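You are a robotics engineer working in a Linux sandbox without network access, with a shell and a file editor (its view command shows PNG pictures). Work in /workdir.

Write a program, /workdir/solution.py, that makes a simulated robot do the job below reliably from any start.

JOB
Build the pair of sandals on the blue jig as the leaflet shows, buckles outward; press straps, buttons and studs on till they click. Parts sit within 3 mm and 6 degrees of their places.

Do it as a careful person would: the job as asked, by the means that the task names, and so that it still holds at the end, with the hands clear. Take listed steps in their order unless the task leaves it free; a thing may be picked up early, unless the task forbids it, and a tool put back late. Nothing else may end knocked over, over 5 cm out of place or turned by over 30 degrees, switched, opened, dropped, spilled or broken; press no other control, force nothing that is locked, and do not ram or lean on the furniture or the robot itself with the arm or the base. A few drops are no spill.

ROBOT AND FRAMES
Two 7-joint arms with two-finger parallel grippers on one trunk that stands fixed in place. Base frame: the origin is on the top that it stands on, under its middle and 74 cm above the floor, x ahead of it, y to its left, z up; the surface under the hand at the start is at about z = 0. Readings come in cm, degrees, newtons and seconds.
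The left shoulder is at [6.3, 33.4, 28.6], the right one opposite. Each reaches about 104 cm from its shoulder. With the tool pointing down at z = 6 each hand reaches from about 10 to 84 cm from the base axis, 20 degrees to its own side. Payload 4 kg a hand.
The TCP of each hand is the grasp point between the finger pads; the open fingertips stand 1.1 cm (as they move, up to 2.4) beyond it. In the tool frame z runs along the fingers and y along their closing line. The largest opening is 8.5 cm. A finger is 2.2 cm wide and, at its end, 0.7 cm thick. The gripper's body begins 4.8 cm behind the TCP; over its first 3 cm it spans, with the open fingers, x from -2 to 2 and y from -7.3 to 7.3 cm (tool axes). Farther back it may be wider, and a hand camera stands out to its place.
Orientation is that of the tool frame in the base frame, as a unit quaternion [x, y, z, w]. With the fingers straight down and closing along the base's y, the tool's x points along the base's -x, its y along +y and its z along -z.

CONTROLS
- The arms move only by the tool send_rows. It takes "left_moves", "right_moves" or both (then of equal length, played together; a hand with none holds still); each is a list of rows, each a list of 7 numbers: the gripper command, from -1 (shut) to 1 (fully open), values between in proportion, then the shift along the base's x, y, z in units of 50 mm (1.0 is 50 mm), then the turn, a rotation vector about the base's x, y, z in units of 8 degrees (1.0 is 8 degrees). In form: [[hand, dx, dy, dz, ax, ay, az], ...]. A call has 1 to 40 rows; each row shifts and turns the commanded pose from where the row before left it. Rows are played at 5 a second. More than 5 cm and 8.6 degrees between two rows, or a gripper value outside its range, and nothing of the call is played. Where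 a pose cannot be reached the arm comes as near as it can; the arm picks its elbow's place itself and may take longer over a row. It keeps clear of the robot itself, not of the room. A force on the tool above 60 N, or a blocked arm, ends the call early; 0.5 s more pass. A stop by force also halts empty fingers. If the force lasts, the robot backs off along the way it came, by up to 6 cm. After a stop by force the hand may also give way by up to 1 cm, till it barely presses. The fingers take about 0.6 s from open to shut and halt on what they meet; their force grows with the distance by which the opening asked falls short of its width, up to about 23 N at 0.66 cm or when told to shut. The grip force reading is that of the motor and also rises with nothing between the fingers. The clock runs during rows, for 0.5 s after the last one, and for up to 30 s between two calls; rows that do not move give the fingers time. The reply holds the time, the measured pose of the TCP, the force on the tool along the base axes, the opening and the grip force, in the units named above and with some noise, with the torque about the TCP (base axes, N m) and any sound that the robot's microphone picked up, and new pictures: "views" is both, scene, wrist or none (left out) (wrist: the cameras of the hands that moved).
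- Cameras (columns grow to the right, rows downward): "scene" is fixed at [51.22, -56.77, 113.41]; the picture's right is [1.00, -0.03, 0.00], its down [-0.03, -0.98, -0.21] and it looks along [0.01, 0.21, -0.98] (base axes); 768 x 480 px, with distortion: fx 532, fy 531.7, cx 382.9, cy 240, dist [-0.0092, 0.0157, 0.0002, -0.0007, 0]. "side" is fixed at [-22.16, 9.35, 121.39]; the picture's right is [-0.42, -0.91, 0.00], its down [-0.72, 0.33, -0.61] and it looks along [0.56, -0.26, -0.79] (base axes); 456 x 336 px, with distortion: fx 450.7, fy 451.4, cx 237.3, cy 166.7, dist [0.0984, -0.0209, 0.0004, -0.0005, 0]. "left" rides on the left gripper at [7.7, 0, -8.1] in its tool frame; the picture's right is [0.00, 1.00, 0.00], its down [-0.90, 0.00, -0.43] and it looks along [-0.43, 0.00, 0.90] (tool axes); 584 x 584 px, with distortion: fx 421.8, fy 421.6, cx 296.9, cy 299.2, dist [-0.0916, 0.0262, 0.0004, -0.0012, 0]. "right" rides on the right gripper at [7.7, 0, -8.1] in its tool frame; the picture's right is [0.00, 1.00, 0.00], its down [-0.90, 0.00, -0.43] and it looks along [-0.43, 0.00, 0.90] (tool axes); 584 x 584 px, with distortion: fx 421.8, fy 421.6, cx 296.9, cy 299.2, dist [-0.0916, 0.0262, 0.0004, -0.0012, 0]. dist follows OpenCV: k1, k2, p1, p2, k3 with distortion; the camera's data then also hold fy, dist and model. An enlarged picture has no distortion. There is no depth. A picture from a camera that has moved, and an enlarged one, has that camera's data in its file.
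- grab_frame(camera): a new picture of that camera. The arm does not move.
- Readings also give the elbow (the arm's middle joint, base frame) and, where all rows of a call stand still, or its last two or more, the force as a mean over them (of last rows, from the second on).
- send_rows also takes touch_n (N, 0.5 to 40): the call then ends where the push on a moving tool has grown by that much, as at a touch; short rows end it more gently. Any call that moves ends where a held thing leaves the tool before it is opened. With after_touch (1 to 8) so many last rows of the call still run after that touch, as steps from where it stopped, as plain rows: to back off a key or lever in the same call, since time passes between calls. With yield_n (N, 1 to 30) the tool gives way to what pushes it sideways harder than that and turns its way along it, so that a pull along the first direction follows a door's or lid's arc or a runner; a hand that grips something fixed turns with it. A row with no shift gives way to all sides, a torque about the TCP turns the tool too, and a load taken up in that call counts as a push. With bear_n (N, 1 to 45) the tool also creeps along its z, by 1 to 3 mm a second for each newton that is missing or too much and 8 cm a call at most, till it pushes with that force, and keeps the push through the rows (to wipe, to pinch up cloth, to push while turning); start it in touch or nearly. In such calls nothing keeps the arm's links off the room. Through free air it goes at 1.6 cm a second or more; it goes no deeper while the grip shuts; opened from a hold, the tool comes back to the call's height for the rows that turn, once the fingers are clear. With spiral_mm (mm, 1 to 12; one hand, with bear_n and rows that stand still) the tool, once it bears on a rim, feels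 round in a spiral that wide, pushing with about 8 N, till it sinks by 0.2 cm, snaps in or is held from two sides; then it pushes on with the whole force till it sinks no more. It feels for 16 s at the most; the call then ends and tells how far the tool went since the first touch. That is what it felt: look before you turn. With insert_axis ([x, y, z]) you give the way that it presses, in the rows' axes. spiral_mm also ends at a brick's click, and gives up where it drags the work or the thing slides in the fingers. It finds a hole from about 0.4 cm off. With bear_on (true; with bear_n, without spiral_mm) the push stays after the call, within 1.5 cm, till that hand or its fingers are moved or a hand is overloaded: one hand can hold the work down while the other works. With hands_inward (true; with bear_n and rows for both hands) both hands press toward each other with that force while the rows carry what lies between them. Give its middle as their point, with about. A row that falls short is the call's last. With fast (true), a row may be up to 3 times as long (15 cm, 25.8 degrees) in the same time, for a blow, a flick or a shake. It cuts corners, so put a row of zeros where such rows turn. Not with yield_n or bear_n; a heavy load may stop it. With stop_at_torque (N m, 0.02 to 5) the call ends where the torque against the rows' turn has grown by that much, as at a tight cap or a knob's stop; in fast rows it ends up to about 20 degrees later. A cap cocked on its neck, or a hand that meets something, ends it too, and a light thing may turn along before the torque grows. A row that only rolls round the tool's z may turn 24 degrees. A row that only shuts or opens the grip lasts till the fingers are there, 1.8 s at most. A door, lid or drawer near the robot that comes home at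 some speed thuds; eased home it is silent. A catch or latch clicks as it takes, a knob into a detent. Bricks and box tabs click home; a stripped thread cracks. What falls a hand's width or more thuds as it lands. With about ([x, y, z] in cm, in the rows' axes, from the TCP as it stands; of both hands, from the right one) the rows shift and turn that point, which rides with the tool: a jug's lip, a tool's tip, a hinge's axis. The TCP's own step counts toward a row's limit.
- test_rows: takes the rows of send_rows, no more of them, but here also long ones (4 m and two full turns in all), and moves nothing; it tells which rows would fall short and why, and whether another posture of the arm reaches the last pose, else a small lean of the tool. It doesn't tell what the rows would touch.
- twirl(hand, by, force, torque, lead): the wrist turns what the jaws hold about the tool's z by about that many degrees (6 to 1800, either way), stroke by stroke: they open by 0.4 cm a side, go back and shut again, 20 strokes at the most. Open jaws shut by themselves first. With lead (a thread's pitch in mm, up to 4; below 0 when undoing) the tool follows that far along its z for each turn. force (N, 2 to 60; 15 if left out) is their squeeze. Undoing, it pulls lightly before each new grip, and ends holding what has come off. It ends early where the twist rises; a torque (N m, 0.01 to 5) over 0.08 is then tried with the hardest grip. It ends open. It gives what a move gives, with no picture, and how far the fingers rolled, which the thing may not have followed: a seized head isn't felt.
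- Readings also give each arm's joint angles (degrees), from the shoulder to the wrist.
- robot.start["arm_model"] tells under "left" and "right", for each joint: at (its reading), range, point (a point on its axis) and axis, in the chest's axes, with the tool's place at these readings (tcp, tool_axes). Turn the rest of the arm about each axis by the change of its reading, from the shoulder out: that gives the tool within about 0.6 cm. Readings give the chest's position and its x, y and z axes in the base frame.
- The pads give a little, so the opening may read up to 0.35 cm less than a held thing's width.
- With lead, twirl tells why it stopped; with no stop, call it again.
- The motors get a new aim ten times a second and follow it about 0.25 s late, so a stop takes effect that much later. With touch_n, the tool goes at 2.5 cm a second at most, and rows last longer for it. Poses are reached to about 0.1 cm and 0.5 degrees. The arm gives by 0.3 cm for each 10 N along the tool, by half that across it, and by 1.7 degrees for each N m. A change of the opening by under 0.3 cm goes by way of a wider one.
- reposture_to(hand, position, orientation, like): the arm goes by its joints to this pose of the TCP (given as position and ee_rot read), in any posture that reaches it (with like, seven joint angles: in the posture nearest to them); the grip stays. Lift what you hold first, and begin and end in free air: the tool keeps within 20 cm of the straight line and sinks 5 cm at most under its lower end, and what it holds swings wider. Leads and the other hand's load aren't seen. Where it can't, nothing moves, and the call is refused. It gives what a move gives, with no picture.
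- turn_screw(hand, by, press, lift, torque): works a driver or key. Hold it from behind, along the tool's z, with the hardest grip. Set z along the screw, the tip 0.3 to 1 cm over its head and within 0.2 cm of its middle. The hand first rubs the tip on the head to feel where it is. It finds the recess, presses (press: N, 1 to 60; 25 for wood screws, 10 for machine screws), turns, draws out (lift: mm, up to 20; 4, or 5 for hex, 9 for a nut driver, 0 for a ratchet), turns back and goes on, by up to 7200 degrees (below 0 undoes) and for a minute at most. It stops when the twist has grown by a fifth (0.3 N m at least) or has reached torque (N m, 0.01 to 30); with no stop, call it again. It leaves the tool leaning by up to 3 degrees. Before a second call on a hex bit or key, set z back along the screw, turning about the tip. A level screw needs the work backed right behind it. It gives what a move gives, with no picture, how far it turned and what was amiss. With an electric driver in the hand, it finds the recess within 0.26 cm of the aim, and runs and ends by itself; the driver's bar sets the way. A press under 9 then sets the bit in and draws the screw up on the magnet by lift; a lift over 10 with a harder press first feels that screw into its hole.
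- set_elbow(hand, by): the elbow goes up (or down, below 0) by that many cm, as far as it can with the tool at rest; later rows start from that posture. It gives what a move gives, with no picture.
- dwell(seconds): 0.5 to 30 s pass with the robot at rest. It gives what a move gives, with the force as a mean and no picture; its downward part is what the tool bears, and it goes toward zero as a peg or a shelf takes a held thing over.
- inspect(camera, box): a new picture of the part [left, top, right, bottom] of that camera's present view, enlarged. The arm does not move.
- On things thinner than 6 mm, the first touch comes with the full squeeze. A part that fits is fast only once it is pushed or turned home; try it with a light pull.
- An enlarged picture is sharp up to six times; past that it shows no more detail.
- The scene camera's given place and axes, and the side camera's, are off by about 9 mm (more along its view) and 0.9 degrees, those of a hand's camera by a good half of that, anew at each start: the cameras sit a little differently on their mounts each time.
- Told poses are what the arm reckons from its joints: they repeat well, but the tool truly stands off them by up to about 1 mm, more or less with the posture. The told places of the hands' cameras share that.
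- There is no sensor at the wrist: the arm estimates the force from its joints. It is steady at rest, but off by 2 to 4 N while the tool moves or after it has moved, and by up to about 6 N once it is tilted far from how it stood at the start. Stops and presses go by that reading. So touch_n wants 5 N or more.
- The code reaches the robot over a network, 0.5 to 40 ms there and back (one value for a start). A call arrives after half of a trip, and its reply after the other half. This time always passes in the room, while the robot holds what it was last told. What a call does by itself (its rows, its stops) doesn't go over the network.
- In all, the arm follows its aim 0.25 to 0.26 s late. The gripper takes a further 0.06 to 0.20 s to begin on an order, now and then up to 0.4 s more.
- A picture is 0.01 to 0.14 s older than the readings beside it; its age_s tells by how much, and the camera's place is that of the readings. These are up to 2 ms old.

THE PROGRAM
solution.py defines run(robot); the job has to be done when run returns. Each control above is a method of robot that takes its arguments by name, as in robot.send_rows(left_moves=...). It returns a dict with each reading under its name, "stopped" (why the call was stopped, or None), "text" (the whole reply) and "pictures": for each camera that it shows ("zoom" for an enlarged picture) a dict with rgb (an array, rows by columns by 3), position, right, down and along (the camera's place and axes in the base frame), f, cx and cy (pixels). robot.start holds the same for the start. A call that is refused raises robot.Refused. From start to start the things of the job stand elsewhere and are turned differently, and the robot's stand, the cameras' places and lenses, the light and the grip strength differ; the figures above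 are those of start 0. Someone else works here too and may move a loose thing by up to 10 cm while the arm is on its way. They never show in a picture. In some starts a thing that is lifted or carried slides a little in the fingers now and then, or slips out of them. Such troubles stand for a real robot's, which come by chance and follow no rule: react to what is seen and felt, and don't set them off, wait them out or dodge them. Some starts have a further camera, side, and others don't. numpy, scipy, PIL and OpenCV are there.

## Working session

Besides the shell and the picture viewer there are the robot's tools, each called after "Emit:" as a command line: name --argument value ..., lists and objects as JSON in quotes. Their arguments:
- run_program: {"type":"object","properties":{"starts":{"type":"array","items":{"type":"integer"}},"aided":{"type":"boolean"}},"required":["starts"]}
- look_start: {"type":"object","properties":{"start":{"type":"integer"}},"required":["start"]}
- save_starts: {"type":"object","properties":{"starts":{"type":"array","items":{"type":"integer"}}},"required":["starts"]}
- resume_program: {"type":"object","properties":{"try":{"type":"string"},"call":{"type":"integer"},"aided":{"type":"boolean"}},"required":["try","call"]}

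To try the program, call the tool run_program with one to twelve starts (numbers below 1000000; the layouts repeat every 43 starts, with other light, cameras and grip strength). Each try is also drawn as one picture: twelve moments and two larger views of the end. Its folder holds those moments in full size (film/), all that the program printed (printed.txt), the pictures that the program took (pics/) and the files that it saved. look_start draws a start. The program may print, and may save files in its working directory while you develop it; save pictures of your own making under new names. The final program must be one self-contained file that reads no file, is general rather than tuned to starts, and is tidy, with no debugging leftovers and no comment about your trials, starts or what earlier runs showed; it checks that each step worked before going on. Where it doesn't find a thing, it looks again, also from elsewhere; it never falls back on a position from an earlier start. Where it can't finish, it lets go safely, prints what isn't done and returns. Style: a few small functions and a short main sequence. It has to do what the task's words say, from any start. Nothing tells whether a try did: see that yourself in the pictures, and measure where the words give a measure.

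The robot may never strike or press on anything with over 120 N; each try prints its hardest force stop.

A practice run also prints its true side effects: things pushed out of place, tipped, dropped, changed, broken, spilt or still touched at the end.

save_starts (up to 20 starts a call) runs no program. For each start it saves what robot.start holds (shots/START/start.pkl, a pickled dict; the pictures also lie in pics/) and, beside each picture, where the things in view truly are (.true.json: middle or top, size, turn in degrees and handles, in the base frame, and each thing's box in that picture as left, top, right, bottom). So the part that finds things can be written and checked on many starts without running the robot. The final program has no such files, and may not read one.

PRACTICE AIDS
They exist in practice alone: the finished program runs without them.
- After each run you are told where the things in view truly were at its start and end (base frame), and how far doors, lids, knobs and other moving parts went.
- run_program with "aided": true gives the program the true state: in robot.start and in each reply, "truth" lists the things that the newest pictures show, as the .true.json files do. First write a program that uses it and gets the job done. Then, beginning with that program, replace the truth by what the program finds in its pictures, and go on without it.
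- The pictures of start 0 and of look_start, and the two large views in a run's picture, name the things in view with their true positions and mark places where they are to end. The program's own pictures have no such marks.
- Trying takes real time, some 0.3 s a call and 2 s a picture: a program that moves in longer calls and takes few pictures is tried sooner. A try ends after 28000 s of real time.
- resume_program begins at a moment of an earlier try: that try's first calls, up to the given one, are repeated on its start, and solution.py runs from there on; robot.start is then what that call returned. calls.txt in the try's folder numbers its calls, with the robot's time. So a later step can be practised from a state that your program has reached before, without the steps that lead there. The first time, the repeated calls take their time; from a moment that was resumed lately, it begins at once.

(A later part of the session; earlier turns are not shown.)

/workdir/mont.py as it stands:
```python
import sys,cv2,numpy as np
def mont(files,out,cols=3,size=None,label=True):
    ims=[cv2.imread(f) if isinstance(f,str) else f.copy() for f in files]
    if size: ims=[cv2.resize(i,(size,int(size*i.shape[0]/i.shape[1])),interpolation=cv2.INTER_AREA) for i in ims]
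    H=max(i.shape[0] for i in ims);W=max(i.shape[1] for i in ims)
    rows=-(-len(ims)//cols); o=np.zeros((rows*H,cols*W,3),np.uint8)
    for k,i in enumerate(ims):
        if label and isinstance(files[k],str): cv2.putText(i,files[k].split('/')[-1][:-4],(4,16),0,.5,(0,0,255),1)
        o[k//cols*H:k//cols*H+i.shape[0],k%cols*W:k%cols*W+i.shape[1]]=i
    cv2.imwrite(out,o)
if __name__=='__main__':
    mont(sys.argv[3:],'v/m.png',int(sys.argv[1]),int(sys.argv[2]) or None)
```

```bash
cd /workdir && cat lg.sh; grep -v '^   #' runs/023_start44/log.txt | grep -n -E 'PLAN|INS|Setback|see|FLIP' | sed -n '20,110p' | cut -c1-210
```

```text
# sh lg.sh run 'pattern' before after max [all]
if [ -n "$6" ]; then F='XXXX'; else F='^   #'; fi
grep -vE "$F" runs/$(echo $1 | sed 's/_/_start/')/log.txt | sed -E 's/ +/ /g; s/\[ /[/g; s/ \]/]/g; s/\[-?0\. -?0\. (-?[0-9.]+)\]/y\1/g' | grep -B${3:-0} -A${4:-0} -m${5:-99} -E "$2" | cut -c1-150
91:  see #204 #202 left heel strap (0.87) -> left heel strap [ 33.34 -37.83  -0.  ] [ 0.   0.  99.8] 0.98 cpu 0.5
92:PLAN left heel strap [ 33.34 -37.83  -0.  ] [ 0.   0.  99.8] 0.98 right tilt 0 cost 27 33 home cpu 0.1
98:  INS left heel strap OK #222 [-0.02  0.04] 0.01/4<snap>
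99:  see #229 #231 right heel strap (0.85) -> right heel strap [ 61.2  -67.96  -0.  ] [ 0.  -0.  95.4] 0.96 cpu 0.6
100:PLAN right heel strap [ 61.2  -67.96  -0.  ] [ 0.  -0.  95.4] 0.96 right tilt 0 cost 9 38 home cpu 0.1
106:  INS right heel strap OK #251 [-0.03  0.03] -0.03/5<snap>
107:  see #260 #258 right middle strap (0.88) -> right middle strap [ 64.52 -44.34   0.  ] [  0.  -0. 117.] 0.98 cpu 0.6
109:PLAN right middle strap [ 64.52 -44.34   0.  ] [ -0.   0. -63.] 0.98 right tilt 0 cost 7 4 home cpu 0.0
115:  INS right middle strap OK #272 [ 0.02 -0.04] 0.01/4 -0.09/6<snap> -0.09/6
116:  see #281 #283 left middle strap (0.80) -> left middle strap [ 15.69 -10.53   0.  ] [ 0.   0.  82.2] 0.93 cpu 0.3
118:PLAN left middle strap [ 15.69 -10.53   0.  ] [ 0.   0.  82.2] 0.93 left tilt 0 cost 21 39 home cpu 0.1
124:  INS left middle strap MISS #302 [-0.03 -0.  ] 0.98/-0
127:  INS left middle strap MISS #307 [-0.07  0.01] 1.05/1
130:  INS left middle strap MISS #312 [-0.05  0.04] 1.04/-0
133:  INS left middle strap MISS #317 [-0.05  0.02] 0.94/0
136:  INS left middle strap OK #322 [-0.01  0.01] 0.64/-0 0.66/0 0.62/1 0.61/1 0.59/2 0.55/3 0.50/3 0.43/4 0.31/3 0.10/2 0.05/2 0.03/3 0.01/4 -0.05/4<snap> 0.00/-2
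137:  see #343 #346 right toe strap (0.93) -> right toe strap [ 76.84 -26.49   0.  ] [-0.  -0.  94.6] 0.81 cpu 0.5
139:PLAN right toe strap [ 76.84 -26.49   0.  ] [-0.  -0.  94.6] 0.81 right tilt 0 cost 28 28 home cpu 0.1
145:  INS right toe strap OK #364 [-0.04  0.03] -0.00/5<snap>
146:  see #371 #373 left toe strap (0.85) -> left toe strap [ 20.86 -35.63   0.  ] [ 0.  0. -2.] 1.00 cpu 0.3
148:PLAN left toe strap [ 20.86 -35.63   0.  ] [ 0.  0. -2.] 1.0 left tilt 0 cost 25 15 home cpu 0.1
154:  INS left toe strap MISS #389 [-0.06 -0.04] 1.07/0
157:  INS left toe strap MISS #394 [-0.05 -0.02] 0.92/0
160:  INS left toe strap MISS #399 [-0.05  0.03] 1.08/2
163:  INS left toe strap MISS #404 [-0.07 -0.02] 1.09/2
166:  INS left toe strap OK #409 [-0.07 -0.03] 0.08/2 0.02/4<snap> -0.01/2
167:  see #419 #422 large flower (0.99) -> large flower [39.51  7.7   1.7 ] [-0.  -0.  14.9] 0.94 cpu 0.3
168:PLAN large flower [39.51  7.7   1.7 ] [-0.  -0.  14.9] 0.94 left tilt 0 cost 7 80 home cpu 1.4
171:Setback: the large flower slipped out of the fingers.
172:  see #438 #435 large flower (1.00) -> large flower [39.74  7.88  1.7 ] [-0. -0. 12.] 0.96 cpu 0.1
174:  FLIP #441 large flower False [0] 
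175:PLAN large flower [39.74  7.88  1.7 ] [-0. -0. 12.] 0.96 left tilt 0 cost 10 80 home cpu 1.8
178:Setback: the large flower slipped out of the fingers.
180:  see #456 #459 large flower (1.00) -> large flower [49.01 -5.42  0.  ] [ 0.   0.  38.3] 0.00 cpu 0.3
181:  see #465 #467 large flower (0.99) -> large flower [ 88.97 -40.44   1.7 ] [-0.  -0.  53.1] 0.98 cpu 0.2
183:  FLIP #469 large flower False [0] 
184:PLAN large flower [ 88.97 -40.44   1.7 ] [-0.  -0.  53.1] 0.98 right tilt 30 cost 273 194 RELAY [ 59.23 -53.23  -0.  ] [0. 0. 0.] cpu 8.0
187:Setback: the large flower slipped out of the fingers.
188:  see #481 #483 large flower (1.00) -> large flower [ 76.5  -45.43  -0.  ] [-0.   0.  49.9] 0.95 cpu 0.3
189:  see #485 #487 large flower (0.95) -> large flower [ 76.51 -45.43   0.  ] [-0.  -0.  49.9] 0.97 cpu 0.2
191:  FLIP #489 large flower True [180] 
193:PLAN large flower [ 76.5  -45.42   0.5 ] [180.   0.  50.] 0.96 right tilt 37 cost 1621 811 RELAY [ 49.15 -54.78   1.5 ] [-79.  -0. -45.] cpu 4.6
196:Setback: the large flower slipped out of the fingers.
197:  see #509 #507 large flower (1.00) -> large flower [ 45.87 -52.8   -0.  ] [ 0.  -0.  -0.1] 0.97 cpu 0.2
199:  FLIP #511 large flower True [180] 
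201:PLAN large flower [ 45.87 -52.79   0.5 ] [180.   -0.   -0.3] 0.87 right tilt 37 cost 1584 792 RELAY [ 56.28 -53.43   1.5 ] [-68.8 -58.2 -48.3] cpu 5.5
205:  see #538 #536 large flower (1.00) -> large flower [ 56.02 -53.07   1.25] [-85.1 -64.3 -31.9] 0.30 cpu 4.3
206:  see #542 #544 large flower (0.91) -> large flower [46.1   0.81  0.  ] [-0.  -0.  23.6] 0.90 cpu 0.2
208:  FLIP #546 large flower False [0] 
209:PLAN large flower [46.1   0.81  0.  ] [-0.  -0.  23.6] 0.9 left tilt 0 cost 22 73 home cpu 0.7
215:  INS large flower MISS #563 [-0.05  0.01] 1.70/1
218:  INS large flower MISS #568 [0.02 0.07] 1.71/0
221:  INS large flower MISS #573 [-0.04  0.04] 1.71/-1
224:  INS large flower MISS #578 [ 0.01 -0.06] 1.70/-2
227:  INS large flower MISS #583 [ 0.   -0.05] 1.69/0
230:  INS large flower MISS #588 [-0.   -0.02] 1.68/2
233:  INS large flower MISS #593 [-0.04 -0.03] 1.69/1
236:  INS large flower MISS #598 [-0.02 -0.02] 1.70/1
238:Setback: the large flower does not go in as it is held.
239:  see #612 #610 large flower (1.00) -> large flower [60.09 -5.62  0.  ] [ 0.  -0.   8.2] 0.95 cpu 0.1
241:  FLIP #614 large flower True [180] 
243:PLAN large flower [60.09 -5.63  0.5 ] [-180.    -0.     8.2] 0.96 right tilt 37 cost 1612 792 RELAY [ 59.17 -53.46   1.5 ] [-68.8  58.2   3.3] cpu 2.8
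247:  see #646 #644 large flower (1.00) -> large flower [ 59.86 -53.46   1.54] [-85.7  84.8 -12. ] 0.59 cpu 2.6
248:  see #646 #644 large flower (0.59) -> large flower [ 59.92 -53.48   1.56] [ 90.8  89.9 164.7] 0.93 cpu 3.8
249:PLAN large flower [ 59.92 -53.48   1.56] [ 90.8  89.9 164.7] 0.93 right tilt 1 cost 1165 94 RELAY [ 49.09 -54.61   1.58] [ 0. 72.  0.] cpu 8.9
253:  see #669 #667 large flower (1.00) -> large flower [ 47.99 -54.59   0.  ] [ 0.  -0.  -0.3] 0.92 cpu 0.1
255:  FLIP #671 large flower False [0] 
256:PLAN large flower [ 47.99 -54.59   0.  ] [ 0.  -0.  -0.3] 0.92 right tilt 0 cost 4 83 home cpu 0.5
262:  INS large flower OK #687 [ 0.01 -0.01] -0.02/6
264:  see #709 #711 large flower (0.32) -> large flower [ 37.07 -14.25   1.7 ] [ 0.  0. 40.] 0.00 cpu 0.1
265:  see #713 #715 large flower (0.31) -> large flower [ 54.43 -51.66   1.73] [  9.4 -16.5  36. ] 0.12 cpu 0.1
266:  see #717 #719 large flower (0.29) -> large flower [ 43.82 -11.6    1.7 ] [0. 0. 0.] 0.00 cpu 0.1
267:  see #721 #723 large flower (0.29) -> large flower [28.09 -1.45  1.19] [57.  -7.  27.6] 0.25 cpu 0.1
268:  see #725 #727 large flower (0.26) -> large flower [  2.17 -29.88   2.75] [  93.    27.3 -106.9] 0.42 cpu 3.0
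269:  see #730 #733 large flower (0.26) -> large flower [  2.23 -30.36   1.7 ] [ 0.   0.  35.8] 0.04 cpu 0.2
270:  see #736 #738 large flower (0.26) -> large flower [ 97.51 -13.55   1.7 ] [ 0.   0.  26.3] 0.05 cpu 3.8
271:  see #742 #744 large flower (0.26) -> large flower [-19.75 -11.94   1.78] [-1.9 13.  14.5] 0.11 cpu 0.1
272:  see #751 #748 large flower (0.24) -> large flower [102.33 -17.86   2.18] [-8.3 37.4 32.6] 0.52 cpu 4.0
273:  see #751 #753 large flower (0.52) -> large flower [ 99.55 -12.33  -1.76] [ 90.6 -22.5  43.8] 0.54 cpu 3.2
274:  see #757 #760 large flower (0.24) -> large flower [65.1  18.12  1.7 ] [0. 0. 0.] 0.00 cpu 2.9
275:  see #762 #764 large flower (0.22) -> large flower [ 41.61 -16.91   1.7 ] [0. 0. 0.] 0.00 cpu 0.2
276:  see #768 #770 large flower (0.21) -> large flower [  2.93 -28.65   1.7 ] [ 0.   0.  30.8] 0.00 cpu 0.2
277:  see #772 #776 large flower (0.21) -> large flower [ -2.69 -11.02   0.  ] [ 0.  0. 10.] 0.00 cpu 0.1
278:  see #780 #782 large flower (0.16) -> large flower [19.99 -3.31  1.7 ] [-0.  -0.  44.8] 0.00 cpu 0.1
279:  see #784 #786 large flower (0.08) -> large flower [ 38.59 -23.4    1.88] [40.1 37.6 16. ] 0.00 cpu 0.1
280:  see #788 #790 large flower (0.00) -> large flower [23.65 -1.57  1.7 ] [ 0.  0. 20.] 0.00 cpu 0.1
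281:  see #792 #794 large flower (0.00) -> large flower [ 34.5  -19.21   1.7 ] [ 0.  0. 40.] 0.00 cpu 0.3
282:  see #796 #798 large flower (0.00) -> large flower [ 36.16 -29.17   1.7 ] [ 0.  0. 20.] 0.00 cpu 0.1
283:  see #800 #802 large flower (0.00) -> large flower [31.4   5.22  0.  ] [ 0.  0. 40.] 0.00 cpu 0.1
284:  see #804 #806 large flower (0.00) -> large flower [ 72.85 -23.57   1.7 ] [ 0.  0. 20.] 0.00 cpu 0.1
285:  see #810 #808 large flower (0.00) -> large flower [ 65.1  -19.2    2.14] [ -2.  -13.6  69.8] 0.00 cpu 0.1
```

```bash
cd /workdir && sh lg.sh 023_44 'see #538' 14 52 1 all | cut -c1-170; sh lg.sh 023_44 'MISS #598' 0 22 1 all
```

```text
 #523 t895 send r p[48.36 -46.27 7.87] F[4. 0. -0.] gap 3.20 
 #524 t897 repo r p[48.33 -46.23 7.86] F[-0. 1. 1.] gap 3.20 [-30 58 -1 69 -17 89 86] 
 #525 t898 send r p[51.56 -48.19 9.24] F[0. 1. 1.] gap 3.20 
 #526 t900 repo r p[51.46 -48.16 9.26] F[3. 1. 0.] gap 3.20 [-41 60 0 72 -37 87 114] 
 #527 t902 send r p[55.18 -55.43 12.17] F[0. 1. 1.] gap 3.20 
 #528 t903 repo r p[55.2 -55.39 12.18] F[1. 0. 1.] gap 3.20 [-54 61 -2 76 -54 84 140] 
 load #529 y0. y-0. 0.60
 #530 t907 send r p[55.2 -55.3 3.06] F[-1. 2. 0.] gap 3.20 
 #531 t910 send r p[55.19 -55.32 2.03] F[-0. 1. 2.] gap 3.20 TOUCH
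 #532 t911 send r p[55.19 -55.32 2.03] F[-1. 2. 1.] gap 4.35 
 #533 t913 send r p[55.14 -55.39 12.2] F[1. 2. 0.] gap 4.35 
 #534 t914 send r p[55.15 -55.39 12.18] F[0. 2. 1.] gap 8.51 
 #535 t917 repo r p[49.3 -65.4 12.96] F[-0. 3. 1.] gap 8.51 [-60 59 0 66 -43 88 135] 
 #537 t920 repo r p[53.39 -54.52 19.42] F[-1. 1. 1.] gap 8.51 [-30 31 0 88 -10 57 156] 
 see #538 #536 large flower (1.00) -> large flower [56.02 -53.07 1.25] [-85.1 -64.3 -31.9] 0.30 cpu 4.3
 #539 t928 repo r p[53.93 -56.89 33.07] F[1. -1. 0.] gap 8.51 [-35 35 0 55 -14 94 125] 
 #541 t931 repo r p[51.05 -12.56 13.78] F[2. -1. 2.] gap 8.51 [-4 48 -2 89 -47 73 116] 
 #543 t933 repo r p[45.49 -5.21 19.23] F[2. -1. 2.] gap 8.51 [24 24 -1 102 -21 46 141] 
 see #542 #544 large flower (0.91) -> large flower [46.1 0.81 0.] y23.6 0.90 cpu 0.2
 #545 t936 repo r p[48.47 -4.36 8.29] F[1. -1. 1.] gap 8.51 [21 43 0 93 -30 49 120] 
 fit #546 shows_underside large flower [0.01 -0.05 0.] y0. 1.00
 FLIP #546 large flower False [0] 
PLAN large flower [46.1 0.81 0.] y23.6 0.9 left tilt 0 cost 22 73 home cpu 0.7
 #547 t940 repo r p[26.53 -57.57 54.78] F[-1. -2. -0.] gap 8.51 [-43 0 7 62 0 110 120] 
 #548 t944 repo l p[46.08 0.76 12.88] F[-1. -0. -1.] gap 8.48 [38 38 -1 87 1 55 117] 
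 #549 t949 send l p[46.09 0.85 4.21] F[-1. -0. -1.] gap 4.13 
 fit #550 close_in large flower [0.17 -0.08 0.] y-0.2 1.00
 #551 t951 send l p[46.25 0.77 2.46] F[-1. -0. -0.] gap 4.13 
 #552 t952 send l p[46.28 0.78 2.2] Fy0. gap 4.13 
 #553 t953 send l p[46.27 0.78 2.2] Fy0. gap 4.13 
 #554 t955 send l p[46.3 0.76 2.31] F[-1. 0. 2.] gap 3.20 
 load #555 [0.06 -0.01 0.] y-0.1 0.97
 #556 t957 send l p[46.05 0.77 12.94] F[0. 2. -1.] gap 3.20 
 #557 t959 send l p[52.05 -11.19 13.4] F[-2. -0. -2.] gap 3.20 
 #558 t960 repo l p[52.06 -11.06 13.39] F[-2. 1. -2.] gap 3.20 [43 53 -2 54 1 73 86] 
 #559 t962 send l p[52.36 -20.3 12.86] F[-0. 2. -1.] gap 3.20 
 #560 t963 repo l p[52.37 -20.29 12.9] F[-1. 2. -1.] gap 3.20 [49 69 3 20 -3 91 58] 
 load #561 y0. y0. 0.85
 #562 t965 send l p[52.41 -20.39 10.89] F[-1. 2. -0.] gap 3.20 
 load #563 y0. y-0. 0.99
 fit #563 aim_at left toe strap [-0. -0.02 -0.] y0.2 0.99
 #564 t966 send l p[52.35 -20.45 10.39] F[-1. 1. 0.] gap 3.20 
 #565 t968 send l p[52.38 -20.46 10.14] F[-1. 1. 1.] gap 3.20 TOUCH
 INS large flower MISS #563 [-0.05 0.01] 1.70/1
 #566 t969 send l p[52.38 -20.47 10.54] F[-1. 1. -0.] gap 3.20 
 #567 t970 send l p[52.37 -20.45 10.9] F[-1. 1. -0.] gap 3.20 
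 load #568 y0. y0. 1.01
 fit #568 aim_at left toe strap [-0.01 -0.03 -0.] y0.2 0.98
 #569 t971 send l p[52.29 -20.37 10.44] F[-1. -0. -0.] gap 3.20 
 #570 t973 send l p[52.38 -20.48 10.15] F[-1. 1. 0.] gap 3.20 TOUCH
 INS large flower MISS #568 [0.02 0.07] 1.71/0
 #571 t974 send l p[52.32 -20.41 10.63] F[-2. 0. -1.] gap 3.20 
 #572 t975 send l p[52.31 -20.43 10.92] F[-2. 1. -2.] gap 3.20 
 load #573 y0. y-0. 1.01
 fit #573 aim_at left toe strap [-0.02 -0.02 -0.] y0.1 0.99
 #574 t976 send l p[52.28 -20.53 10.41] F[-1. 1. -2.] gap 3.20 
 #575 t979 send l p[52.33 -20.6 10.15] F[0. 1. -1.] gap 3.20 TOUCH
 INS large flower MISS #573 [-0.04 0.04] 1.71/-1
 #576 t980 send l p[52.32 -20.58 10.53] Fy-2. gap 3.20 
 #577 t980 send l p[52.35 -20.42 10.86] Fy-3. gap 3.20 
 load #578 y0. y-0. 1.01
 fit #578 aim_at left toe strap [0. -0.04 -0.] y0.1 1.00
 #579 t982 send l p[52.45 -20.32 10.4] F[-1. 0. -2.] gap 3.20 
 #580 t984 send l p[52.46 -20.35 10.14] F[-1. 0. -2.] gap 3.20 TOUCH
 INS large flower MISS #578 [0.01 -0.06] 1.70/-2
 #581 t985 send l p[52.39 -20.32 10.57] F[-2. 1. -1.] gap 3.20 
 #582 t986 send l p[52.38 -20.44 10.9] F[-0. 1. -1.] gap 3.20 
 INS large flower MISS #598 [-0.02 -0.02] 1.70/1
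 #601 t1005 send l p[52.45 -20.22 10.61] F[-3. 2. -1.] gap 3.20 
 #602 t1006 send l p[52.42 -20.36 12.98] F[-2. 2. 1.] gap 3.20 
 #603 t1010 send l p[59.39 -5.25 12.8] F[-1. 1. -1.] gap 3.20 
 #604 t1011 repo l p[59.44 -5.19 12.8] F[0. 2. -1.] gap 3.20 [35 57 0 47 0 76 54] 
 load #605 y0. y0. 0.64
 #606 t1013 send l p[59.38 -5.21 8.77] F[0. 1. 0.] gap 0.00 heard: thud stopped in row 3 (left hand): the held thing left the tool; the commanded pose
 #607 t1015 send l p[59.38 -5.2 8.73] F[0. 1. 0.] gap 8.51 
 #608 t1016 send l p[59.38 -5.2 8.73] F[-0. 1. 0.] gap 8.51 
Setback: the large flower does not go in as it is held.
 #609 t1018 repo l p[53.49 -10.76 17.3] F[-1. 1. -2.] gap 8.51 [53 52 0 54 23 75 34] 
 #611 t1020 repo l p[62.23 -3.33 18.81] F[-1. 1. -0.] gap 8.51 [28 58 -1 35 -9 88 1] 
 see #612 #610 large flower (1.00) -> large flower [60.09 -5.62 0.] y8.2 0.95 cpu 0.1
 #613 t1024 repo l p[58.27 -2.95 9.95] F[-0. -1. -0.] gap 8.51 [31 48 -1 74 -7 48 32] 
 fit #614 shows_underside large flower [-0.03 -0.02 0.] y0.1 0.99
 FLIP #614 large flower True [180] 
 fit #610 settled large flower [0.01 0. -0.] y0. 0.90
PLAN large flower [60.09 -5.63 0.5] [-180. -0. 8.2] 0.96 right tilt 37 cost 1612 792 RELAY [59.17 -53.46 1.5] [-68.8 58.2 3.3] cpu 2.8
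 #615 t1030 repo l p[37.33 26.34 54.72] F[-2. 1. -0.] gap 8.51 [16 0 4 62 0 110 33] 
 #616 t1036 repo r p[53.38 -3. 13.09] F[-0. 3. -0.] gap 8.51 [50 39 -1 99 56 45 66] 
 #617 t1041 send r p[59.51 -5.46 4.39] F[1. 2. 3.] gap 4.35 
 fit #618 close_in large flower [-0.17 -0.04 0.01] y-0.4 0.98
 #619 t1043 send r p[59.26 -5.4 2.58] F[-1. 1. 3.] gap 4.35 
```

```bash
cd /workdir && cat sh2.py; python3 sh2.py 023_44 536 538 713 715 563 644
```

```text
from rp import *
import sys
ims=[];R={}
for a in sys.argv[1:]:
    if '_' in a: r=R.setdefault(a,None) or Run(a.replace('_','_start')); continue
    ims.append(r.show(int(a),True))
mont(ims,'v/m.png',min(len(ims),4),400)
```

View /workdir/v/m.png

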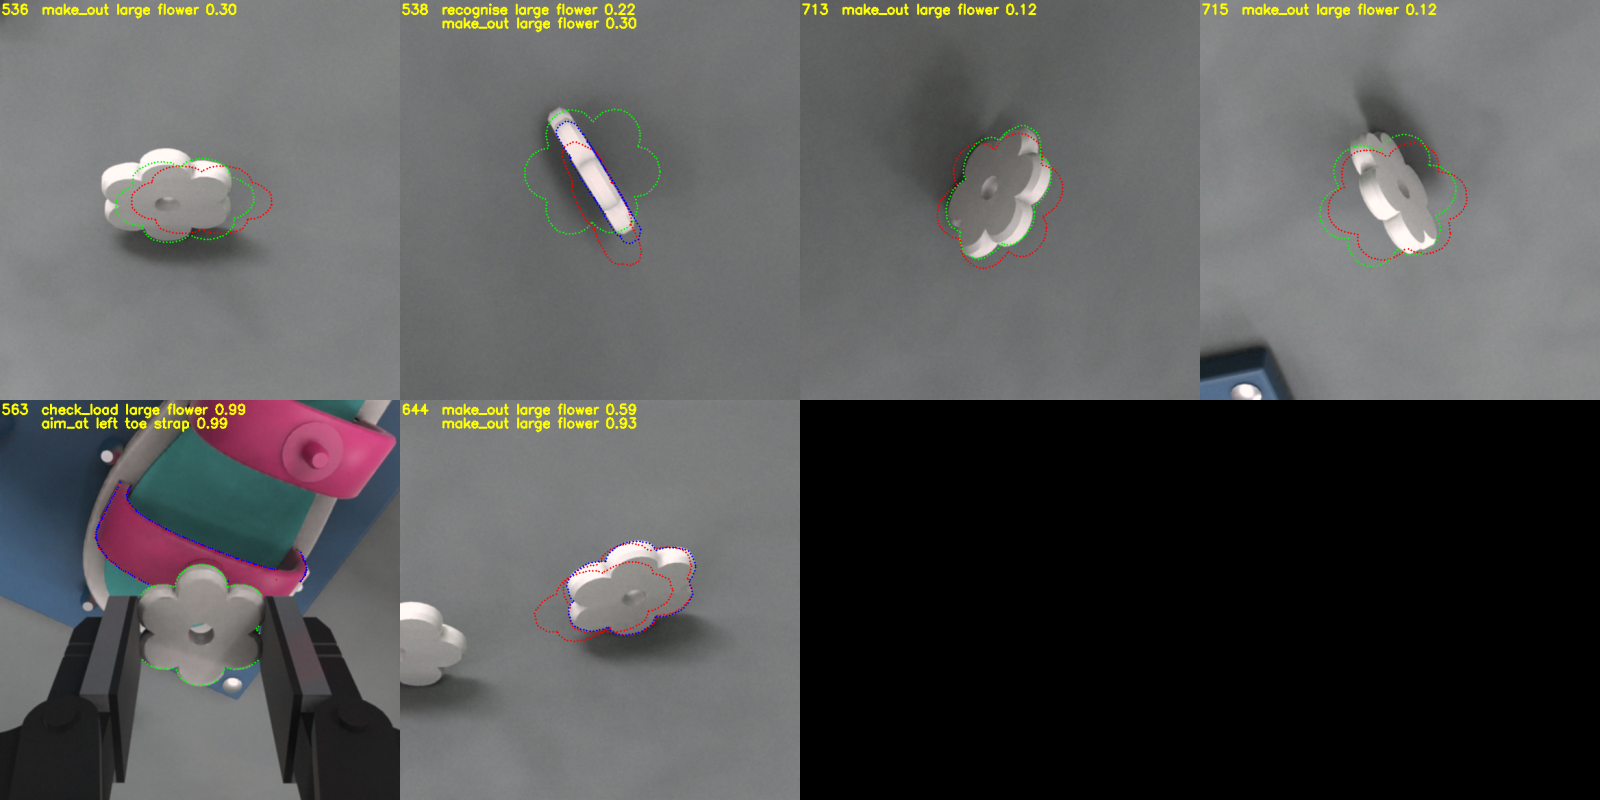

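```bash
cd /workdir && cat src/b_vision.py
```

```text
# ---------------------------------------------------------------- seeing

CAMERA_MOUNT = frame((7.7, 0, -8.1), -25.5 * Y) @ frame(turn=90 * Z)
ON_TABLE, ANYHOW = (2, 2, 0, 0, 0, 20), (1, 1, 1, 15, 15, 15)
HUES = {'pink': (312, 358), 'amber': (20, 72), 'green': (95, 152),
        'teal': (156, 188), 'blue': (192, 230), 'purple': (248, 316)}


def sample(image, pixels):
    """The image's values at these pixels; NaN outside of it."""
    grid = pixels.reshape(len(pixels), -1, 2).astype(np.float32)
    values = cv2.remap(image, grid, None, cv2.INTER_LINEAR, borderValue=np.nan)
    return values.reshape(pixels.shape[:-1] + image.shape[2:])


def paint(image, pixels, value):
    hull = cv2.convexHull(np.clip(16 * pixels, -3e5, 3e5).round().astype(np.int32))
    cv2.fillConvexPoly(image, hull, float(value), shift=4)


def bulges(mask, scale):
    """The round swellings of a mask that are about as large as a button, even where they touch something larger."""
    depth = cv2.distanceTransform(mask, cv2.DIST_L2, cv2.DIST_MASK_PRECISE)
    peaks = depth >= cv2.dilate(depth, np.ones((2 * int(scale / 8) + 1,) * 2))
    discs = np.zeros_like(mask)
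    for row, column in np.argwhere(peaks & (depth > 0.5 * scale) & (depth < 1.4 * scale)).tolist():
        cv2.circle(discs, (column, row), int(depth[row, column]), 1, -1)
    return discs


def colour_gains(rgb):
    """Factors that make the table grey."""
    pixels = rgb[::4, ::4].reshape(-1, 3) + 1.0
    pixels = pixels[(pixels.max(1) > 70) & (pixels.max(1) < 240)]
    dullness = pixels.min(1) / pixels.max(1)
    grey = np.median(unit(pixels[dullness >= np.median(dullness)]), axis=0)
    return grey.mean() / grey


class View:
    """An undistorted picture, the pose of its camera and the fingers that stand before it."""

    def __init__(self, picture, arm=None):
        rgb = np.asarray(picture['rgb'])
        self.gains = arm.gains if arm and arm.gains is not None else colour_gains(rgb)
        self.rgb = cv2.GaussianBlur((rgb * self.gains / 255).astype(np.float32), (0, 0), 0.8)
        self.focal = picture['f']
        self.middle = np.array([picture['cx'], picture['cy']]) - 0.5
        axes = np.array([picture['right'], picture['down'], picture['along']], float).T
        self.tool = frame(np.add(picture['position'], arm.offset if arm else 0), turn_of(axes)) @ inv(CAMERA_MOUNT)
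        self.fingers = [apply(self.tool, piece) for piece in finger_blocks(arm.gap)] if arm else []
        self.arm, self.channels = arm, {}

    @property
    def pose(self):
        return self.tool @ (self.arm.mount if self.arm else CAMERA_MOUNT)

    def project(self, points):
        local = apply(inv(self.pose), points)
        return self.middle + self.focal * local[..., :2] / np.maximum(local[..., 2:], 0.5)

    def on_level(self, pixels, height):
        rays = np.insert((pixels - self.middle) / self.focal, 2, 1, axis=-1) @ self.pose[:3, :3].T
        return origin(self.pose) + rays * (height - self.pose[2, 3]) / np.minimum(rays[..., 2:], -0.01)

    def scale(self, point):
        """Pixels to the cm at this point."""
        return self.focal / max(apply(inv(self.pose), point)[2], 1)

    def blank(self, value=0):
        return np.full(self.rgb.shape[:2], value, np.float32)

    def channel(self, colour):
        """How much each pixel has this colour, from 0 to 1."""
        if colour not in self.channels:
            hue, saturation, value = cv2.split(cv2.cvtColor(self.rgb, cv2.COLOR_RGB2HSV))
            if colour == 'white':
                share = value * np.clip(1.1 - 2 * saturation, 0, 1)
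                share = np.clip(share / np.percentile(share, 99.7), 0, 1)
            else:
                low, high = HUES[colour]
                off = abs((hue - (low + high) / 2 + 180) % 360 - 180) - (high - low) / 2
                share = (np.clip(0.5 - off / 8, 0, 1) * np.clip((saturation - 0.08) / 0.55, 0, 1)
                         * np.clip(saturation * value / 0.06 - 0.5, 0, 1))
            self.channels[colour] = share.astype(np.float32)
        return self.channels[colour]


class Sight:
    """A view in one colour, with what the fingers and the other things hide in it."""

    def __init__(self, view, colour, others=()):
        self.view, self.colour, self.image = view, colour, view.channel(colour)
        self.height, self.alike = view.blank(-9), view.blank()
        pieces = [(apply(thing.pose, solid), thing.shape.colour) for thing in others for solid in thing.shape.solids]
        for piece, tint in sorted(pieces, key=lambda entry: entry[0][:, 2].max()):
            pixels = view.project(piece)
            paint(self.height, pixels, piece[:, 2].max())
            paint(self.alike, pixels, tint == colour)
        for finger in view.fingers:
            paint(self.height, view.project(finger), 99)
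        self.height, self.alike = (cv2.dilate(image, np.ones((7, 7))) for image in (self.height, self.alike))

    def rim_points(self, thing):
        rims = thing.shape.rims
        points, outward = apply(thing.pose, rims[:, :3]), rims[:, 3:6] @ thing.pose[:3, :3].T
        wall_shows = ((origin(self.view.pose) - points) * outward).sum(1) > 0
        points = points - np.outer(rims[:, 6] * wall_shows, thing.pose[:3, 2])
        ahead = points + 0.01 * np.cross(outward, thing.pose[:3, 2])
        return points, unit(self.view.project(ahead) - self.view.project(points))[:, ::-1] * [1, -1]

    def silhouette_points(self, thing):
        own, points, normals = self.view.blank(-99), [], []
        spacing = max(1.5, 0.08 * self.view.scale(thing.centre))
        for piece in sorted((apply(thing.pose, solid) for solid in thing.shape.solids), key=lambda p: p[:, 2].max()):
            pixels = self.view.project(piece)
            paint(own, pixels, piece[:, 2].max())
            ring = cv2.convexHull(pixels.astype(np.float32), returnPoints=False)[:, 0]
            ring = np.r_[ring, ring[0]]
            sides = np.diff(pixels[ring], axis=0)
            run = np.r_[0, np.cumsum(norm(sides, axis=1))]
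            index, part = np.divmod(np.interp(np.arange(0, run[-1], spacing), run, np.arange(len(run))), 1)
            index, part = index.astype(int), part[:, None]
            points.append(piece[ring[index]] * (1 - part) + piece[ring[index + 1]] * part)
            normals.append(unit(sides[index])[:, ::-1] * [1, -1])
        points, normals = np.vstack(points), np.vstack(normals)
        outer = sample(own - self.height, self.view.project(points) + 1.5 * normals) < -0.01
        return points[outer], normals[outer]

    def contour(self, thing):
        """The points of the thing's outline that should show, and their normals in the picture."""
        points, normals = self.silhouette_points(thing) if thing.shape.rims is None else self.rim_points(thing)
        if len(points) == 0:
            return points, normals
        pixels = self.view.project(points) + 2 * normals
        shows = (sample(self.height, pixels) < points[:, 2] + 0.1) & (sample(self.alike, pixels) < 0.5)
        return points[shows], normals[shows]

    def edges(self, thing, reach):
        """Outline points, for each the plane from the camera through the nearest edge, and if there is one."""
        points, normals = self.contour(thing)
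        if len(points) == 0:
            return points, points, np.zeros(0, bool)
        view = self.view
        reach = max(reach * view.scale(thing.centre), 3)
        step = max(reach / 20, 0.7)
        offsets = step * np.arange(-22, 23)
        pixels = view.project(points)
        profiles = sample(self.image, pixels[:, None] + normals[:, None] * offsets[:, None])
        fall = np.nan_to_num(-gaussian_filter1d(profiles, max(1, 1.3 / step), order=1)) * max(1, 1.5 / step)
        peaks = (fall[:, 1:-1] >= fall[:, :-2]) & (fall[:, 1:-1] > fall[:, 2:]) & (abs(offsets[1:-1]) <= reach)
        merit = np.minimum(fall[:, 1:-1], 0.12) * (peaks & (fall[:, 1:-1] > 0.03)) / (1 + 2 * (offsets[1:-1] / reach) ** 2)
        rows, best = np.arange(len(points)), merit.argmax(1) + 1
        before, at, after = (fall[rows, best + k] for k in (-1, 0, 1))
        shift = offsets[best] + step * np.clip((before - after) / (2 * (before - 2 * at + after) - 1e-9), -1, 1)
        found = (pixels + normals * shift[:, None] - view.middle) / view.focal
        planes = unit(np.c_[normals, -(normals * found).sum(1)]) @ view.pose[:3, :3].T
        return points, planes, merit.max(1) > 0

    def support(self, thing):
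        """The share of the thing's outline at which the picture has an edge."""
        tolerance = max(0.05, 1.0 / self.view.scale(thing.centre))
        points, planes, found = self.edges(thing, 2 * tolerance)
        near = abs(((points - origin(self.view.pose)) * planes).sum(1)) < tolerance
        return (found & near).sum() / max(len(points), 12)

    def masks(self):
        """Ways to pick out the pixels of the colour that no known thing explains."""
        light = self.view.rgb.max(2)
        enough = 0.78 if self.colour == 'white' else np.where(light > 0.82, 0.2, 0.38)      # glare bleaches colours
        faint = np.uint8((light > 0.28) & (self.alike < 0.5) & (self.height < 99) & (self.image > enough))
        if self.colour in ('amber', 'green'):       # wood, cloth and felt have these too
            scale = self.view.scale(self.view.on_level(np.array(faint.shape) / 2, 1))
            return [faint, faint & (self.image > 0.85), bulges(faint, scale)]
        return [faint]

    def blobs(self, *masks):
        """The patches in these masks, or else in all: mask, middle pixel and area in cm²."""
        for mask in masks or self.masks():
            count, labels, stats, middles = cv2.connectedComponentsWithStats(mask)
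            for k in range(1, count):
                area = stats[k, cv2.CC_STAT_AREA] / self.view.scale(self.view.on_level(middles[k], 1)) ** 2
                if area > 0.6 and stats[k, cv2.CC_STAT_AREA] > 25:
                    yield (labels == k).astype(np.float32), middles[k], area


def fit(thing, sights, slack, reach, axes=np.eye(4)):
    """The thing, moved till its outline lies on the edges in the pictures.

    slack tells how far it is likely to be off: along the given axes, then about them.
    A seventh unknown lets the outline swell or shrink a little, as light and colour make it seem to.
    """
    pivot = frame(thing.centre, turn_of(axes))
    start, twist = inv(pivot) @ thing.pose, np.zeros(7)
    stiffness = 1 / (np.r_[slack, 0.03] + 1e-4) ** 2
    for span in np.geomspace(reach, 0.1, 6):
        normal, pull = np.diag(stiffness), -stiffness * twist
        for sight in sights:
            points, planes, found = sight.edges(thing, span)
            misses = ((points - origin(sight.view.pose)) * planes).sum(1) + twist[6]
            levers = np.radians(np.cross(points - thing.centre, planes))
            slopes = np.c_[planes @ axes[:3, :3], levers @ axes[:3, :3], np.ones(len(points))]
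            blur = max(span / 3, 0.7 / sight.view.scale(thing.centre))
            weights = found / (1 + (misses / blur) ** 2) * 3e4 / max(len(points), 30)
            normal += slopes.T * weights @ slopes
            pull -= slopes.T * weights @ misses
        twist += np.linalg.solve(normal, pull)
        thing = replace(thing, pose=pivot @ frame(twist[:3], twist[3:6]) @ start)
    return replace(thing, support=min(sight.support(thing) for sight in sights))


def fit_both(thing, sights, slack, reach):
    """A fit to several views, whose support allows for small errors in the cameras' places."""
    thing = fit(thing, sights, slack, reach)
    return replace(thing, support=min(fit(thing, [sight], (0.05, 0.05, 0, 0, 0, 0), 0.12).support for sight in sights))


def overlay(view, shape, lie, mask, middle):
    """The shape laid over a patch as it lies in this pose, and how well it covers the patch."""
    thing = Thing(shape, lie)
    thing.pose = frame(view.on_level(middle, thing.centre[2]) - thing.centre) @ lie
    zoom = 56 / (norm(shape.size) * view.scale(thing.centre))
    warp = np.c_[zoom * np.eye(2), 48 - zoom * middle]
    patch, stencil = cv2.warpAffine(mask, warp, (96, 96)), np.zeros((64, 64), np.float32)
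    pixels = 32 + zoom * (view.project(thing.corners) - middle)
    for piece in np.split(pixels, np.cumsum([len(solid) for solid in shape.solids])[:-1]):
        paint(stencil, piece, 1)
    _, shared, _, corner = cv2.minMaxLoc(cv2.matchTemplate(patch, stencil, cv2.TM_CCORR))
    spot = view.on_level(middle + (np.array(corner) - 16) / zoom, thing.centre[2])
    return Thing(shape, frame(spot - thing.centre) @ thing.pose, shared / (patch.sum() + stencil.sum() - shared))


def best_of(things, count):
    return sorted(things, key=lambda thing: -thing.support)[:count]


def recognise(sight, shapes):
    """For each patch in a sight, the upright thing of these shapes that explains it best."""
    for mask, middle, area in sight.blobs():
        guesses = []
        for shape in shapes:
            for level in shape.levels if 0.04 < area / norm(shape.size) ** 2 < 0.75 else ():
                turns = range(0, 180 if shape in ARCHES else shape.period, 10 if shape.period > 30 else 30)
                ring = [overlay(sight.view, shape, frame(level * Z, a * Z), mask, middle) for a in turns]
                guesses += [b for a, b, c in zip(np.roll(ring, 1), ring, np.roll(ring, -1))
                            if b.support >= max(a.support, c.support, 0.2)]
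        guesses = best_of(guesses, 8)
        fits = [fit(guess, [sight], ON_TABLE, norm(guess.shape.size) / 16)
                for guess in guesses if guess.support > max(0.75 * guesses[0].support, 0.35)]
        if guesses:
            yield max(fits or guesses, key=lambda t: t.support - 0.15 * abs(t.pose[2, 3] - t.shape.levels[0]))


def crossing(views, points):
    """Where the rays from the views' cameras through these points come nearest to each other."""
    eyes = [origin(view.pose) for view in views]
    across = [np.eye(3) - np.outer(ray, ray) for ray in unit(np.subtract(points, eyes))]
    return np.linalg.lstsq(sum(across), sum(a @ eye for a, eye in zip(across, eyes)), rcond=None)[0]


def all_lies(shape):
    """A coarse choice of the ways in which a thing may lie after a fall."""
    for tip in (0, 45, 90, 135, 180) if shape.rims is None else (0, 20):
        for spin in range(0, 180 if shape in ARCHES else shape.period, 45) if tip % 180 else [0]:
            for yaw in range(0, 360 if tip % 180 else shape.period, 20):
                yield frame(turn=yaw * Z) @ frame(turn=tip * X) @ frame(turn=spin * Z)


def recognise_fallen(sights, masks, shapes):
    """Things that might explain the chief patch in a mask of each sight, however high and askew they lie."""
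    views, largest = [sight.view for sight in sights], max(norm(shape.size) for shape in shapes) ** 2
    patches = [max((blob for blob in sight.blobs(mask) if blob[2] < largest), key=itemgetter(2), default=None)
               for sight, mask in zip(sights, masks)]

    def laid(thing):
        both = [overlay(view, thing.shape, thing.pose, *patch[:2]) for view, patch in zip(views, patches)]
        shift = np.clip(crossing(views, [one.centre for one in both]) - both[0].centre, -8, 8)
        return Thing(thing.shape, frame(shift) @ both[0].pose, np.mean([one.support for one in both]))

    guesses = [laid(Thing(shape, lie)) for shape in shapes if None not in patches for lie in all_lies(shape)]
    for count, step in (24, 16), (12, 8):
        turns = step * np.vstack([np.zeros(3), np.eye(3), -np.eye(3), unit(block((-1, -1, -1), (1, 1, 1)))])
        guesses = [best_of([laid(guess.turned(turn)) for turn in turns], 1)[0] for guess in best_of(guesses, count)]
    return [fit(guess, sights, ANYHOW, norm(guess.shape.size) / 14) for guess in guesses]
```

```bash
cd /workdir && cat rp.py | head -90; grep -v '^   #' runs/023_start44/log.txt | head -60 | cut -c1-150; grep -n '60 N\|above 60\|force on the tool was\|overload' runs/023_start44/log.txt | cut -c1-250
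```

```text
import os,pickle,glob,cv2,numpy as np,io,contextlib
import solution as S
from solution import *
from mont import mont
class Stop(BaseException): pass
class Replay:
    replay=1
    class Refused(Exception): pass
    def __init__(s,name,upto=1e9):
        s.start,s.log=pickle.load(open(glob.glob(f'runs/{name}/log.pkl')[0],'rb')); s.i=0; s.upto=upto; s.png=sorted(glob.glob(f'runs/{name}/pics/*zoom.png'),key=lambda f:int(f.split('/')[-1].split('_')[0]))
    def __getattr__(s,name):
        def call(**kw):
            if s.i>=min(len(s.log),s.upto): raise Stop
            n,k,r=s.log[s.i]; s.i+=1
            if n!=name: print('DIVERGED at',s.i,n,name); raise Stop
            if isinstance(r,str): raise s.Refused(r)
            return dict(r,pictures={c:dict(p,rgb=cv2.imread(s.png.pop(0))[...,::-1].copy() if s.png else cv2.imdecode(p['rgb'],1)) for c,p in r['pictures'].items()})
        return call
def replay(name,upto=1e9,quiet=True):
    S.NPIC[0]=0
    with contextlib.redirect_stdout(io.StringIO()) if quiet else contextlib.nullcontext():
        try: S.run(Replay(name,upto))
        except Stop: pass
def img(v): return np.clip(v.rgb[...,::-1]*255,0,255).astype(np.uint8).copy()
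def draw(im,v,th,col=(0,255,0),label=None,others=()):
    for u in v.project(Sight(v,th.shape.colour,others).contour(th)[0]): cv2.circle(im,tuple(np.round(u).astype(int).tolist()),0 if v.scale(th.centre)<25 else 1,col,-1)
    if label: cv2.putText(im,label,tuple((v.project(th.centre)+[-20,-10]).astype(int).tolist()),0,.4,(0,255,255))
    return im
def truth(s):
    import reach; return reach.truth(s)

from types import SimpleNamespace as NS
NAME={s.name:s for s in PARTS+[JIG]+[v for v in vars(S).values() if isinstance(v,Shape)]}
def up(t): return Thing(NAME[t[0]],t[1],t[2])
class Run:
    def __init__(s,name):
        s.dir=glob.glob(f'runs/{name}')[0]; s.start,s.log=pickle.load(open(s.dir+'/log.pkl','rb')); V,s.fits,s.mounts=pickle.load(open(s.dir+'/fits.pkl','rb')); s.V={v['n']:v for v in V}
        s.off={h:np.array(s.start[h+'_position'])-origin(View(s.start['pictures'][h]).tool) for h in s.mounts}
        if os.path.exists(s.dir+'/m2.pkl'): s.mounts=pickle.load(open(s.dir+'/m2.pkl','rb'))
    def view(s,n):
        v=s.V[n]; p=s.log[n-1][2]['pictures']['zoom']
        w=View(dict(p,rgb=cv2.imdecode(p['rgb'],1)),NS(name=v['arm'],gap=v['gap'],gains=v['gains'],mount=s.mounts[v['arm']],offset=s.off[v['arm']])); w.n=n; return w
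    def sights(s,f): return [Sight(s.view(n),NAME[f['a'][0]].colour,[up(t) for t in o if t[0] in NAME]) for n,o in f['sights']]
    def show(s,n,prior=False,crop=1):
        v=s.view(n); im=img(v); k=0
        for f in s.fits:
            if f['n']!=n: continue
            si=s.sights(f)[-1]
            for th,col in ((f['a'],(0,0,255)),(f['b'],[(0,255,0),(255,0,0)][k%2]))[not prior:]:
                for u in v.project(si.contour(up(th))[0]): cv2.circle(im,tuple(np.round(u).astype(int).tolist()),1,col,-1)
            k+=1; cv2.putText(im,'%s %s %.2f'%(f['who'],f['b'][0],f['b'][2]),(60,20*k),0,.65,(0,255,255),2)
        cv2.putText(im,str(n),(2,20),0,.65,(0,255,255),2)
        return im
if __name__=='__main__':
    import sys
    r=Run(sys.argv[1]); ns=list(map(int,sys.argv[2:])); mont([r.show(n,True) for n in ns],'v/m.png',min(len(ns),4),400 if len(ns)>2 else 584)
  fit #4 fit_jig jig [ 0.    0.08 -0.58] [-0. -0. -0.] 0.99
  fit #4 fit_jig jig [-0.    0.    0.01] [-0.3 -0.1 -0. ] 0.99
  fit #4 fit_jig jig [-0.05 -0.   -0.36] [ 0.   0.  -0.5] 0.07
  fit #4 fit_jig jig [ 0.09 -0.05 -0.06] [ 0.5  1.4 -0.7] 0.10
  fit #4 fit_jig jig [-0.01 -0.12 -0.59] [ 0. -0. -0.] 0.25
  fit #4 fit_jig jig [-0.    0.01  0.  ] [ 0.5 -0.   0. ] 0.26
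  fit #4 fit_jig jig [ 0.05  0.05 -0.42] [ 0.  -0.  -0.2] 0.07
  fit #4 fit_jig jig [-0.1  -0.01 -0.09] [ 0.8 -2.2  0.3] 0.09
  fit #4 fit_jig jig [ 0.    0.08 -0.58] [-0. -0. -0.] 0.99
  fit #4 fit_jig jig [-0.    0.    0.01] [-0.3 -0.1 -0. ] 0.99
  fit #4 find_jig jig [ 0.01 -0.   -0.  ] [-0. -0. -0.] 0.37
  fit #18 fit_jig jig [-0.12  0.21 -0.57] [-0.  0. -0.] 0.98
  fit #18 fit_jig jig [0.   0.01 0.01] [-0.3  0.   0.1] 0.98
  fit #20 fit_jig jig [ 0.06  0.22 -0.49] [-0. -0.  0.] 1.00
  fit #20 fit_jig jig [ 0.    0.   -0.02] [-0.1 -0.2 -0. ] 0.99
  fit #22 fit_jig jig [-0.05  0.02 -0.49] [0. 0. 0.] 0.98
  fit #22 fit_jig jig [0.   0.01 0.01] [ 0.   0.2 -0. ] 0.99
  fit #24 fit_jig jig [ 0.12  0.02 -0.48] [-0.  0. -0.] 0.94
  fit #24 fit_jig jig [-0.    0.01  0.02] [-0.3  0.2 -0.1] 0.98
  fit #26 fit_jig jig [-0.29  0.4  -0.47] [ 0.  -0.  -0.1] 0.98
  fit #26 fit_jig jig [-0.   -0.01  0.  ] [ 0.1 -0.1 -0. ] 0.98
  fit #28 fit_jig jig [-0.29  0.51 -0.42] [ 0.  -0.  -0.1] 0.90
  fit #28 fit_jig jig [ 0.   -0.01  0.01] [ 0.  -0.1 -0. ] 0.91
  fit #31 fit_jig jig [-0.68 -0.81 -0.  ] [-0.   0.  -0.1] 0.95
  fit #31 fit_jig jig [-0.01  0.    0.05] [-0.3  0.4 -0. ] 0.98
  fit #33 fit_jig jig [ 0.85 -0.44  0.77] [-0.  -0.  -0.1] 0.98
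  fit #33 fit_jig jig [ 0.    0.01 -0.02] [-0.4 -0.1 -0. ] 0.98
  fit #35 fit_jig jig [0.69 1.1  0.14] [ 0.  -0.  -0.1] 0.97
  fit #35 fit_jig jig [-0.01 -0.01 -0.  ] [ 0.1 -0.2  0. ] 0.98
  fit #37 fit_jig jig [-0.7   0.74 -0.51] [ 0.   0.  -0.1] 0.80
  fit #37 fit_jig jig [-0.02 -0.01  0.02] [0.2 0.1 0.1] 0.78
  fit #39 fit_jig jig [1.02 0.4  0.76] [-0.  -0.  -0.2] 0.99
  fit #39 fit_jig jig [ 0.    0.01 -0.02] [-0.  -0.3 -0. ] 0.99
  fit #41 fit_jig jig [ 1.13 -0.14  0.43] [-0.  -0.  -0.2] 0.95
  fit #41 fit_jig jig [-0.01  0.02  0.  ] [-0.2 -0.2 -0.1] 0.95
  see #46 #43 right sole (1.00) -> right sole [ 47.06 -49.97  -0.  ] [-0.  -0.  49.8] 0.81 cpu 0.2
PLAN right sole [ 47.06 -49.97  -0.  ] [-0.  -0.  49.8] 0.81 right tilt 0 cost 6 23 home cpu 0.1
  fit #49 close_in right sole [0.01 0.01 0.  ] [ 0.  0. -0.] 0.97
  load #52 [-0.02 -0.01  0.  ] [-0.  -0.  -0.1] 0.98
  load #60 [ 0. -0.  0.] [ 0. -0.  0.] 1.00
  load #62 [-0. -0.  0.] [0. 0. 0.] 1.03
  fit #62 aim_at jig [-0.12 -0.1  -0.01] [-0.   0.   0.3] 0.99
  INS right sole OK #62 [ 0.   -0.02] 0.00/2
  HOME #70 right sole [ 0.02 -0.01 -0.02] [-0.2  0.1  0. ] dz 0.01 sup 0.82
  see #74 #72 left sole (0.99) -> left sole [ 38.11 -14.04   0.  ] [ -0.   -0.  -41.9] 0.82 cpu 0.2
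PLAN left sole [ 38.11 -14.04   0.  ] [ -0.   -0.  -41.9] 0.82 right tilt 0 cost 18 4 home cpu 0.1
  fit #77 close_in left sole [-0.02  0.06 -0.  ] [-0. -0.  0.] 0.99
  load #80 [-0.04  0.04 -0.  ] [-0. -0. -1.] 0.99
  load #84 [-0. -0.  0.] [ 0. -0. -0.] 1.05
  load #86 [-0. -0.  0.] [0. 0. 0.] 1.08
  fit #86 aim_at jig [-0.1  -0.12  0.02] [-0.  -0.   0.3] 0.83
  INS left sole OK #86 [0.04 0.  ] -0.01/3
  HOME #94 left sole [ 0.02 -0.03 -0.01] [-0.1 -0.4  0.1] dz 0.03 sup 0.92
  see #98 #96 heel cushion (1.00) -> yellow stud [49.96  3.08 -0.  ] [ 0.   0.  -4.1] 1.00 cpu 0.3
  see #102 #100 heel cushion (1.00) -> heel cushion [ 68.7 -22.5  -0. ] [ 0.  -0.   3.3] 1.00 cpu 0.3
PLAN heel cushion [ 68.7 -22.5  -0. ] [ 0.  -0.   3.3] 1.0 right tilt 0 cost 12 8 home cpu 0.7
  fit #105 close_in heel cushion [ 0.02  0.03 -0.  ] [0.  0.  0.4] 1.00
  load #108 [ 0.02 -0.02 -0.  ] [ 0.  -0.   0.2] 0.93
  load #112 [0. 0. 0.] [ 0. -0. -0.] 1.00
  load #114 [0. 0. 0.] [ 0. -0.  0.] 1.06
560:   #503 t854 send r p[ 45.37 -53.55   3.07] F[ 1.  0. -0.] gap 0.00  stopped in row 5 (right hand): the force on the tool passed its limit at 60 N (the readings are from after the stop); the commanded pose is now the measured one
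```

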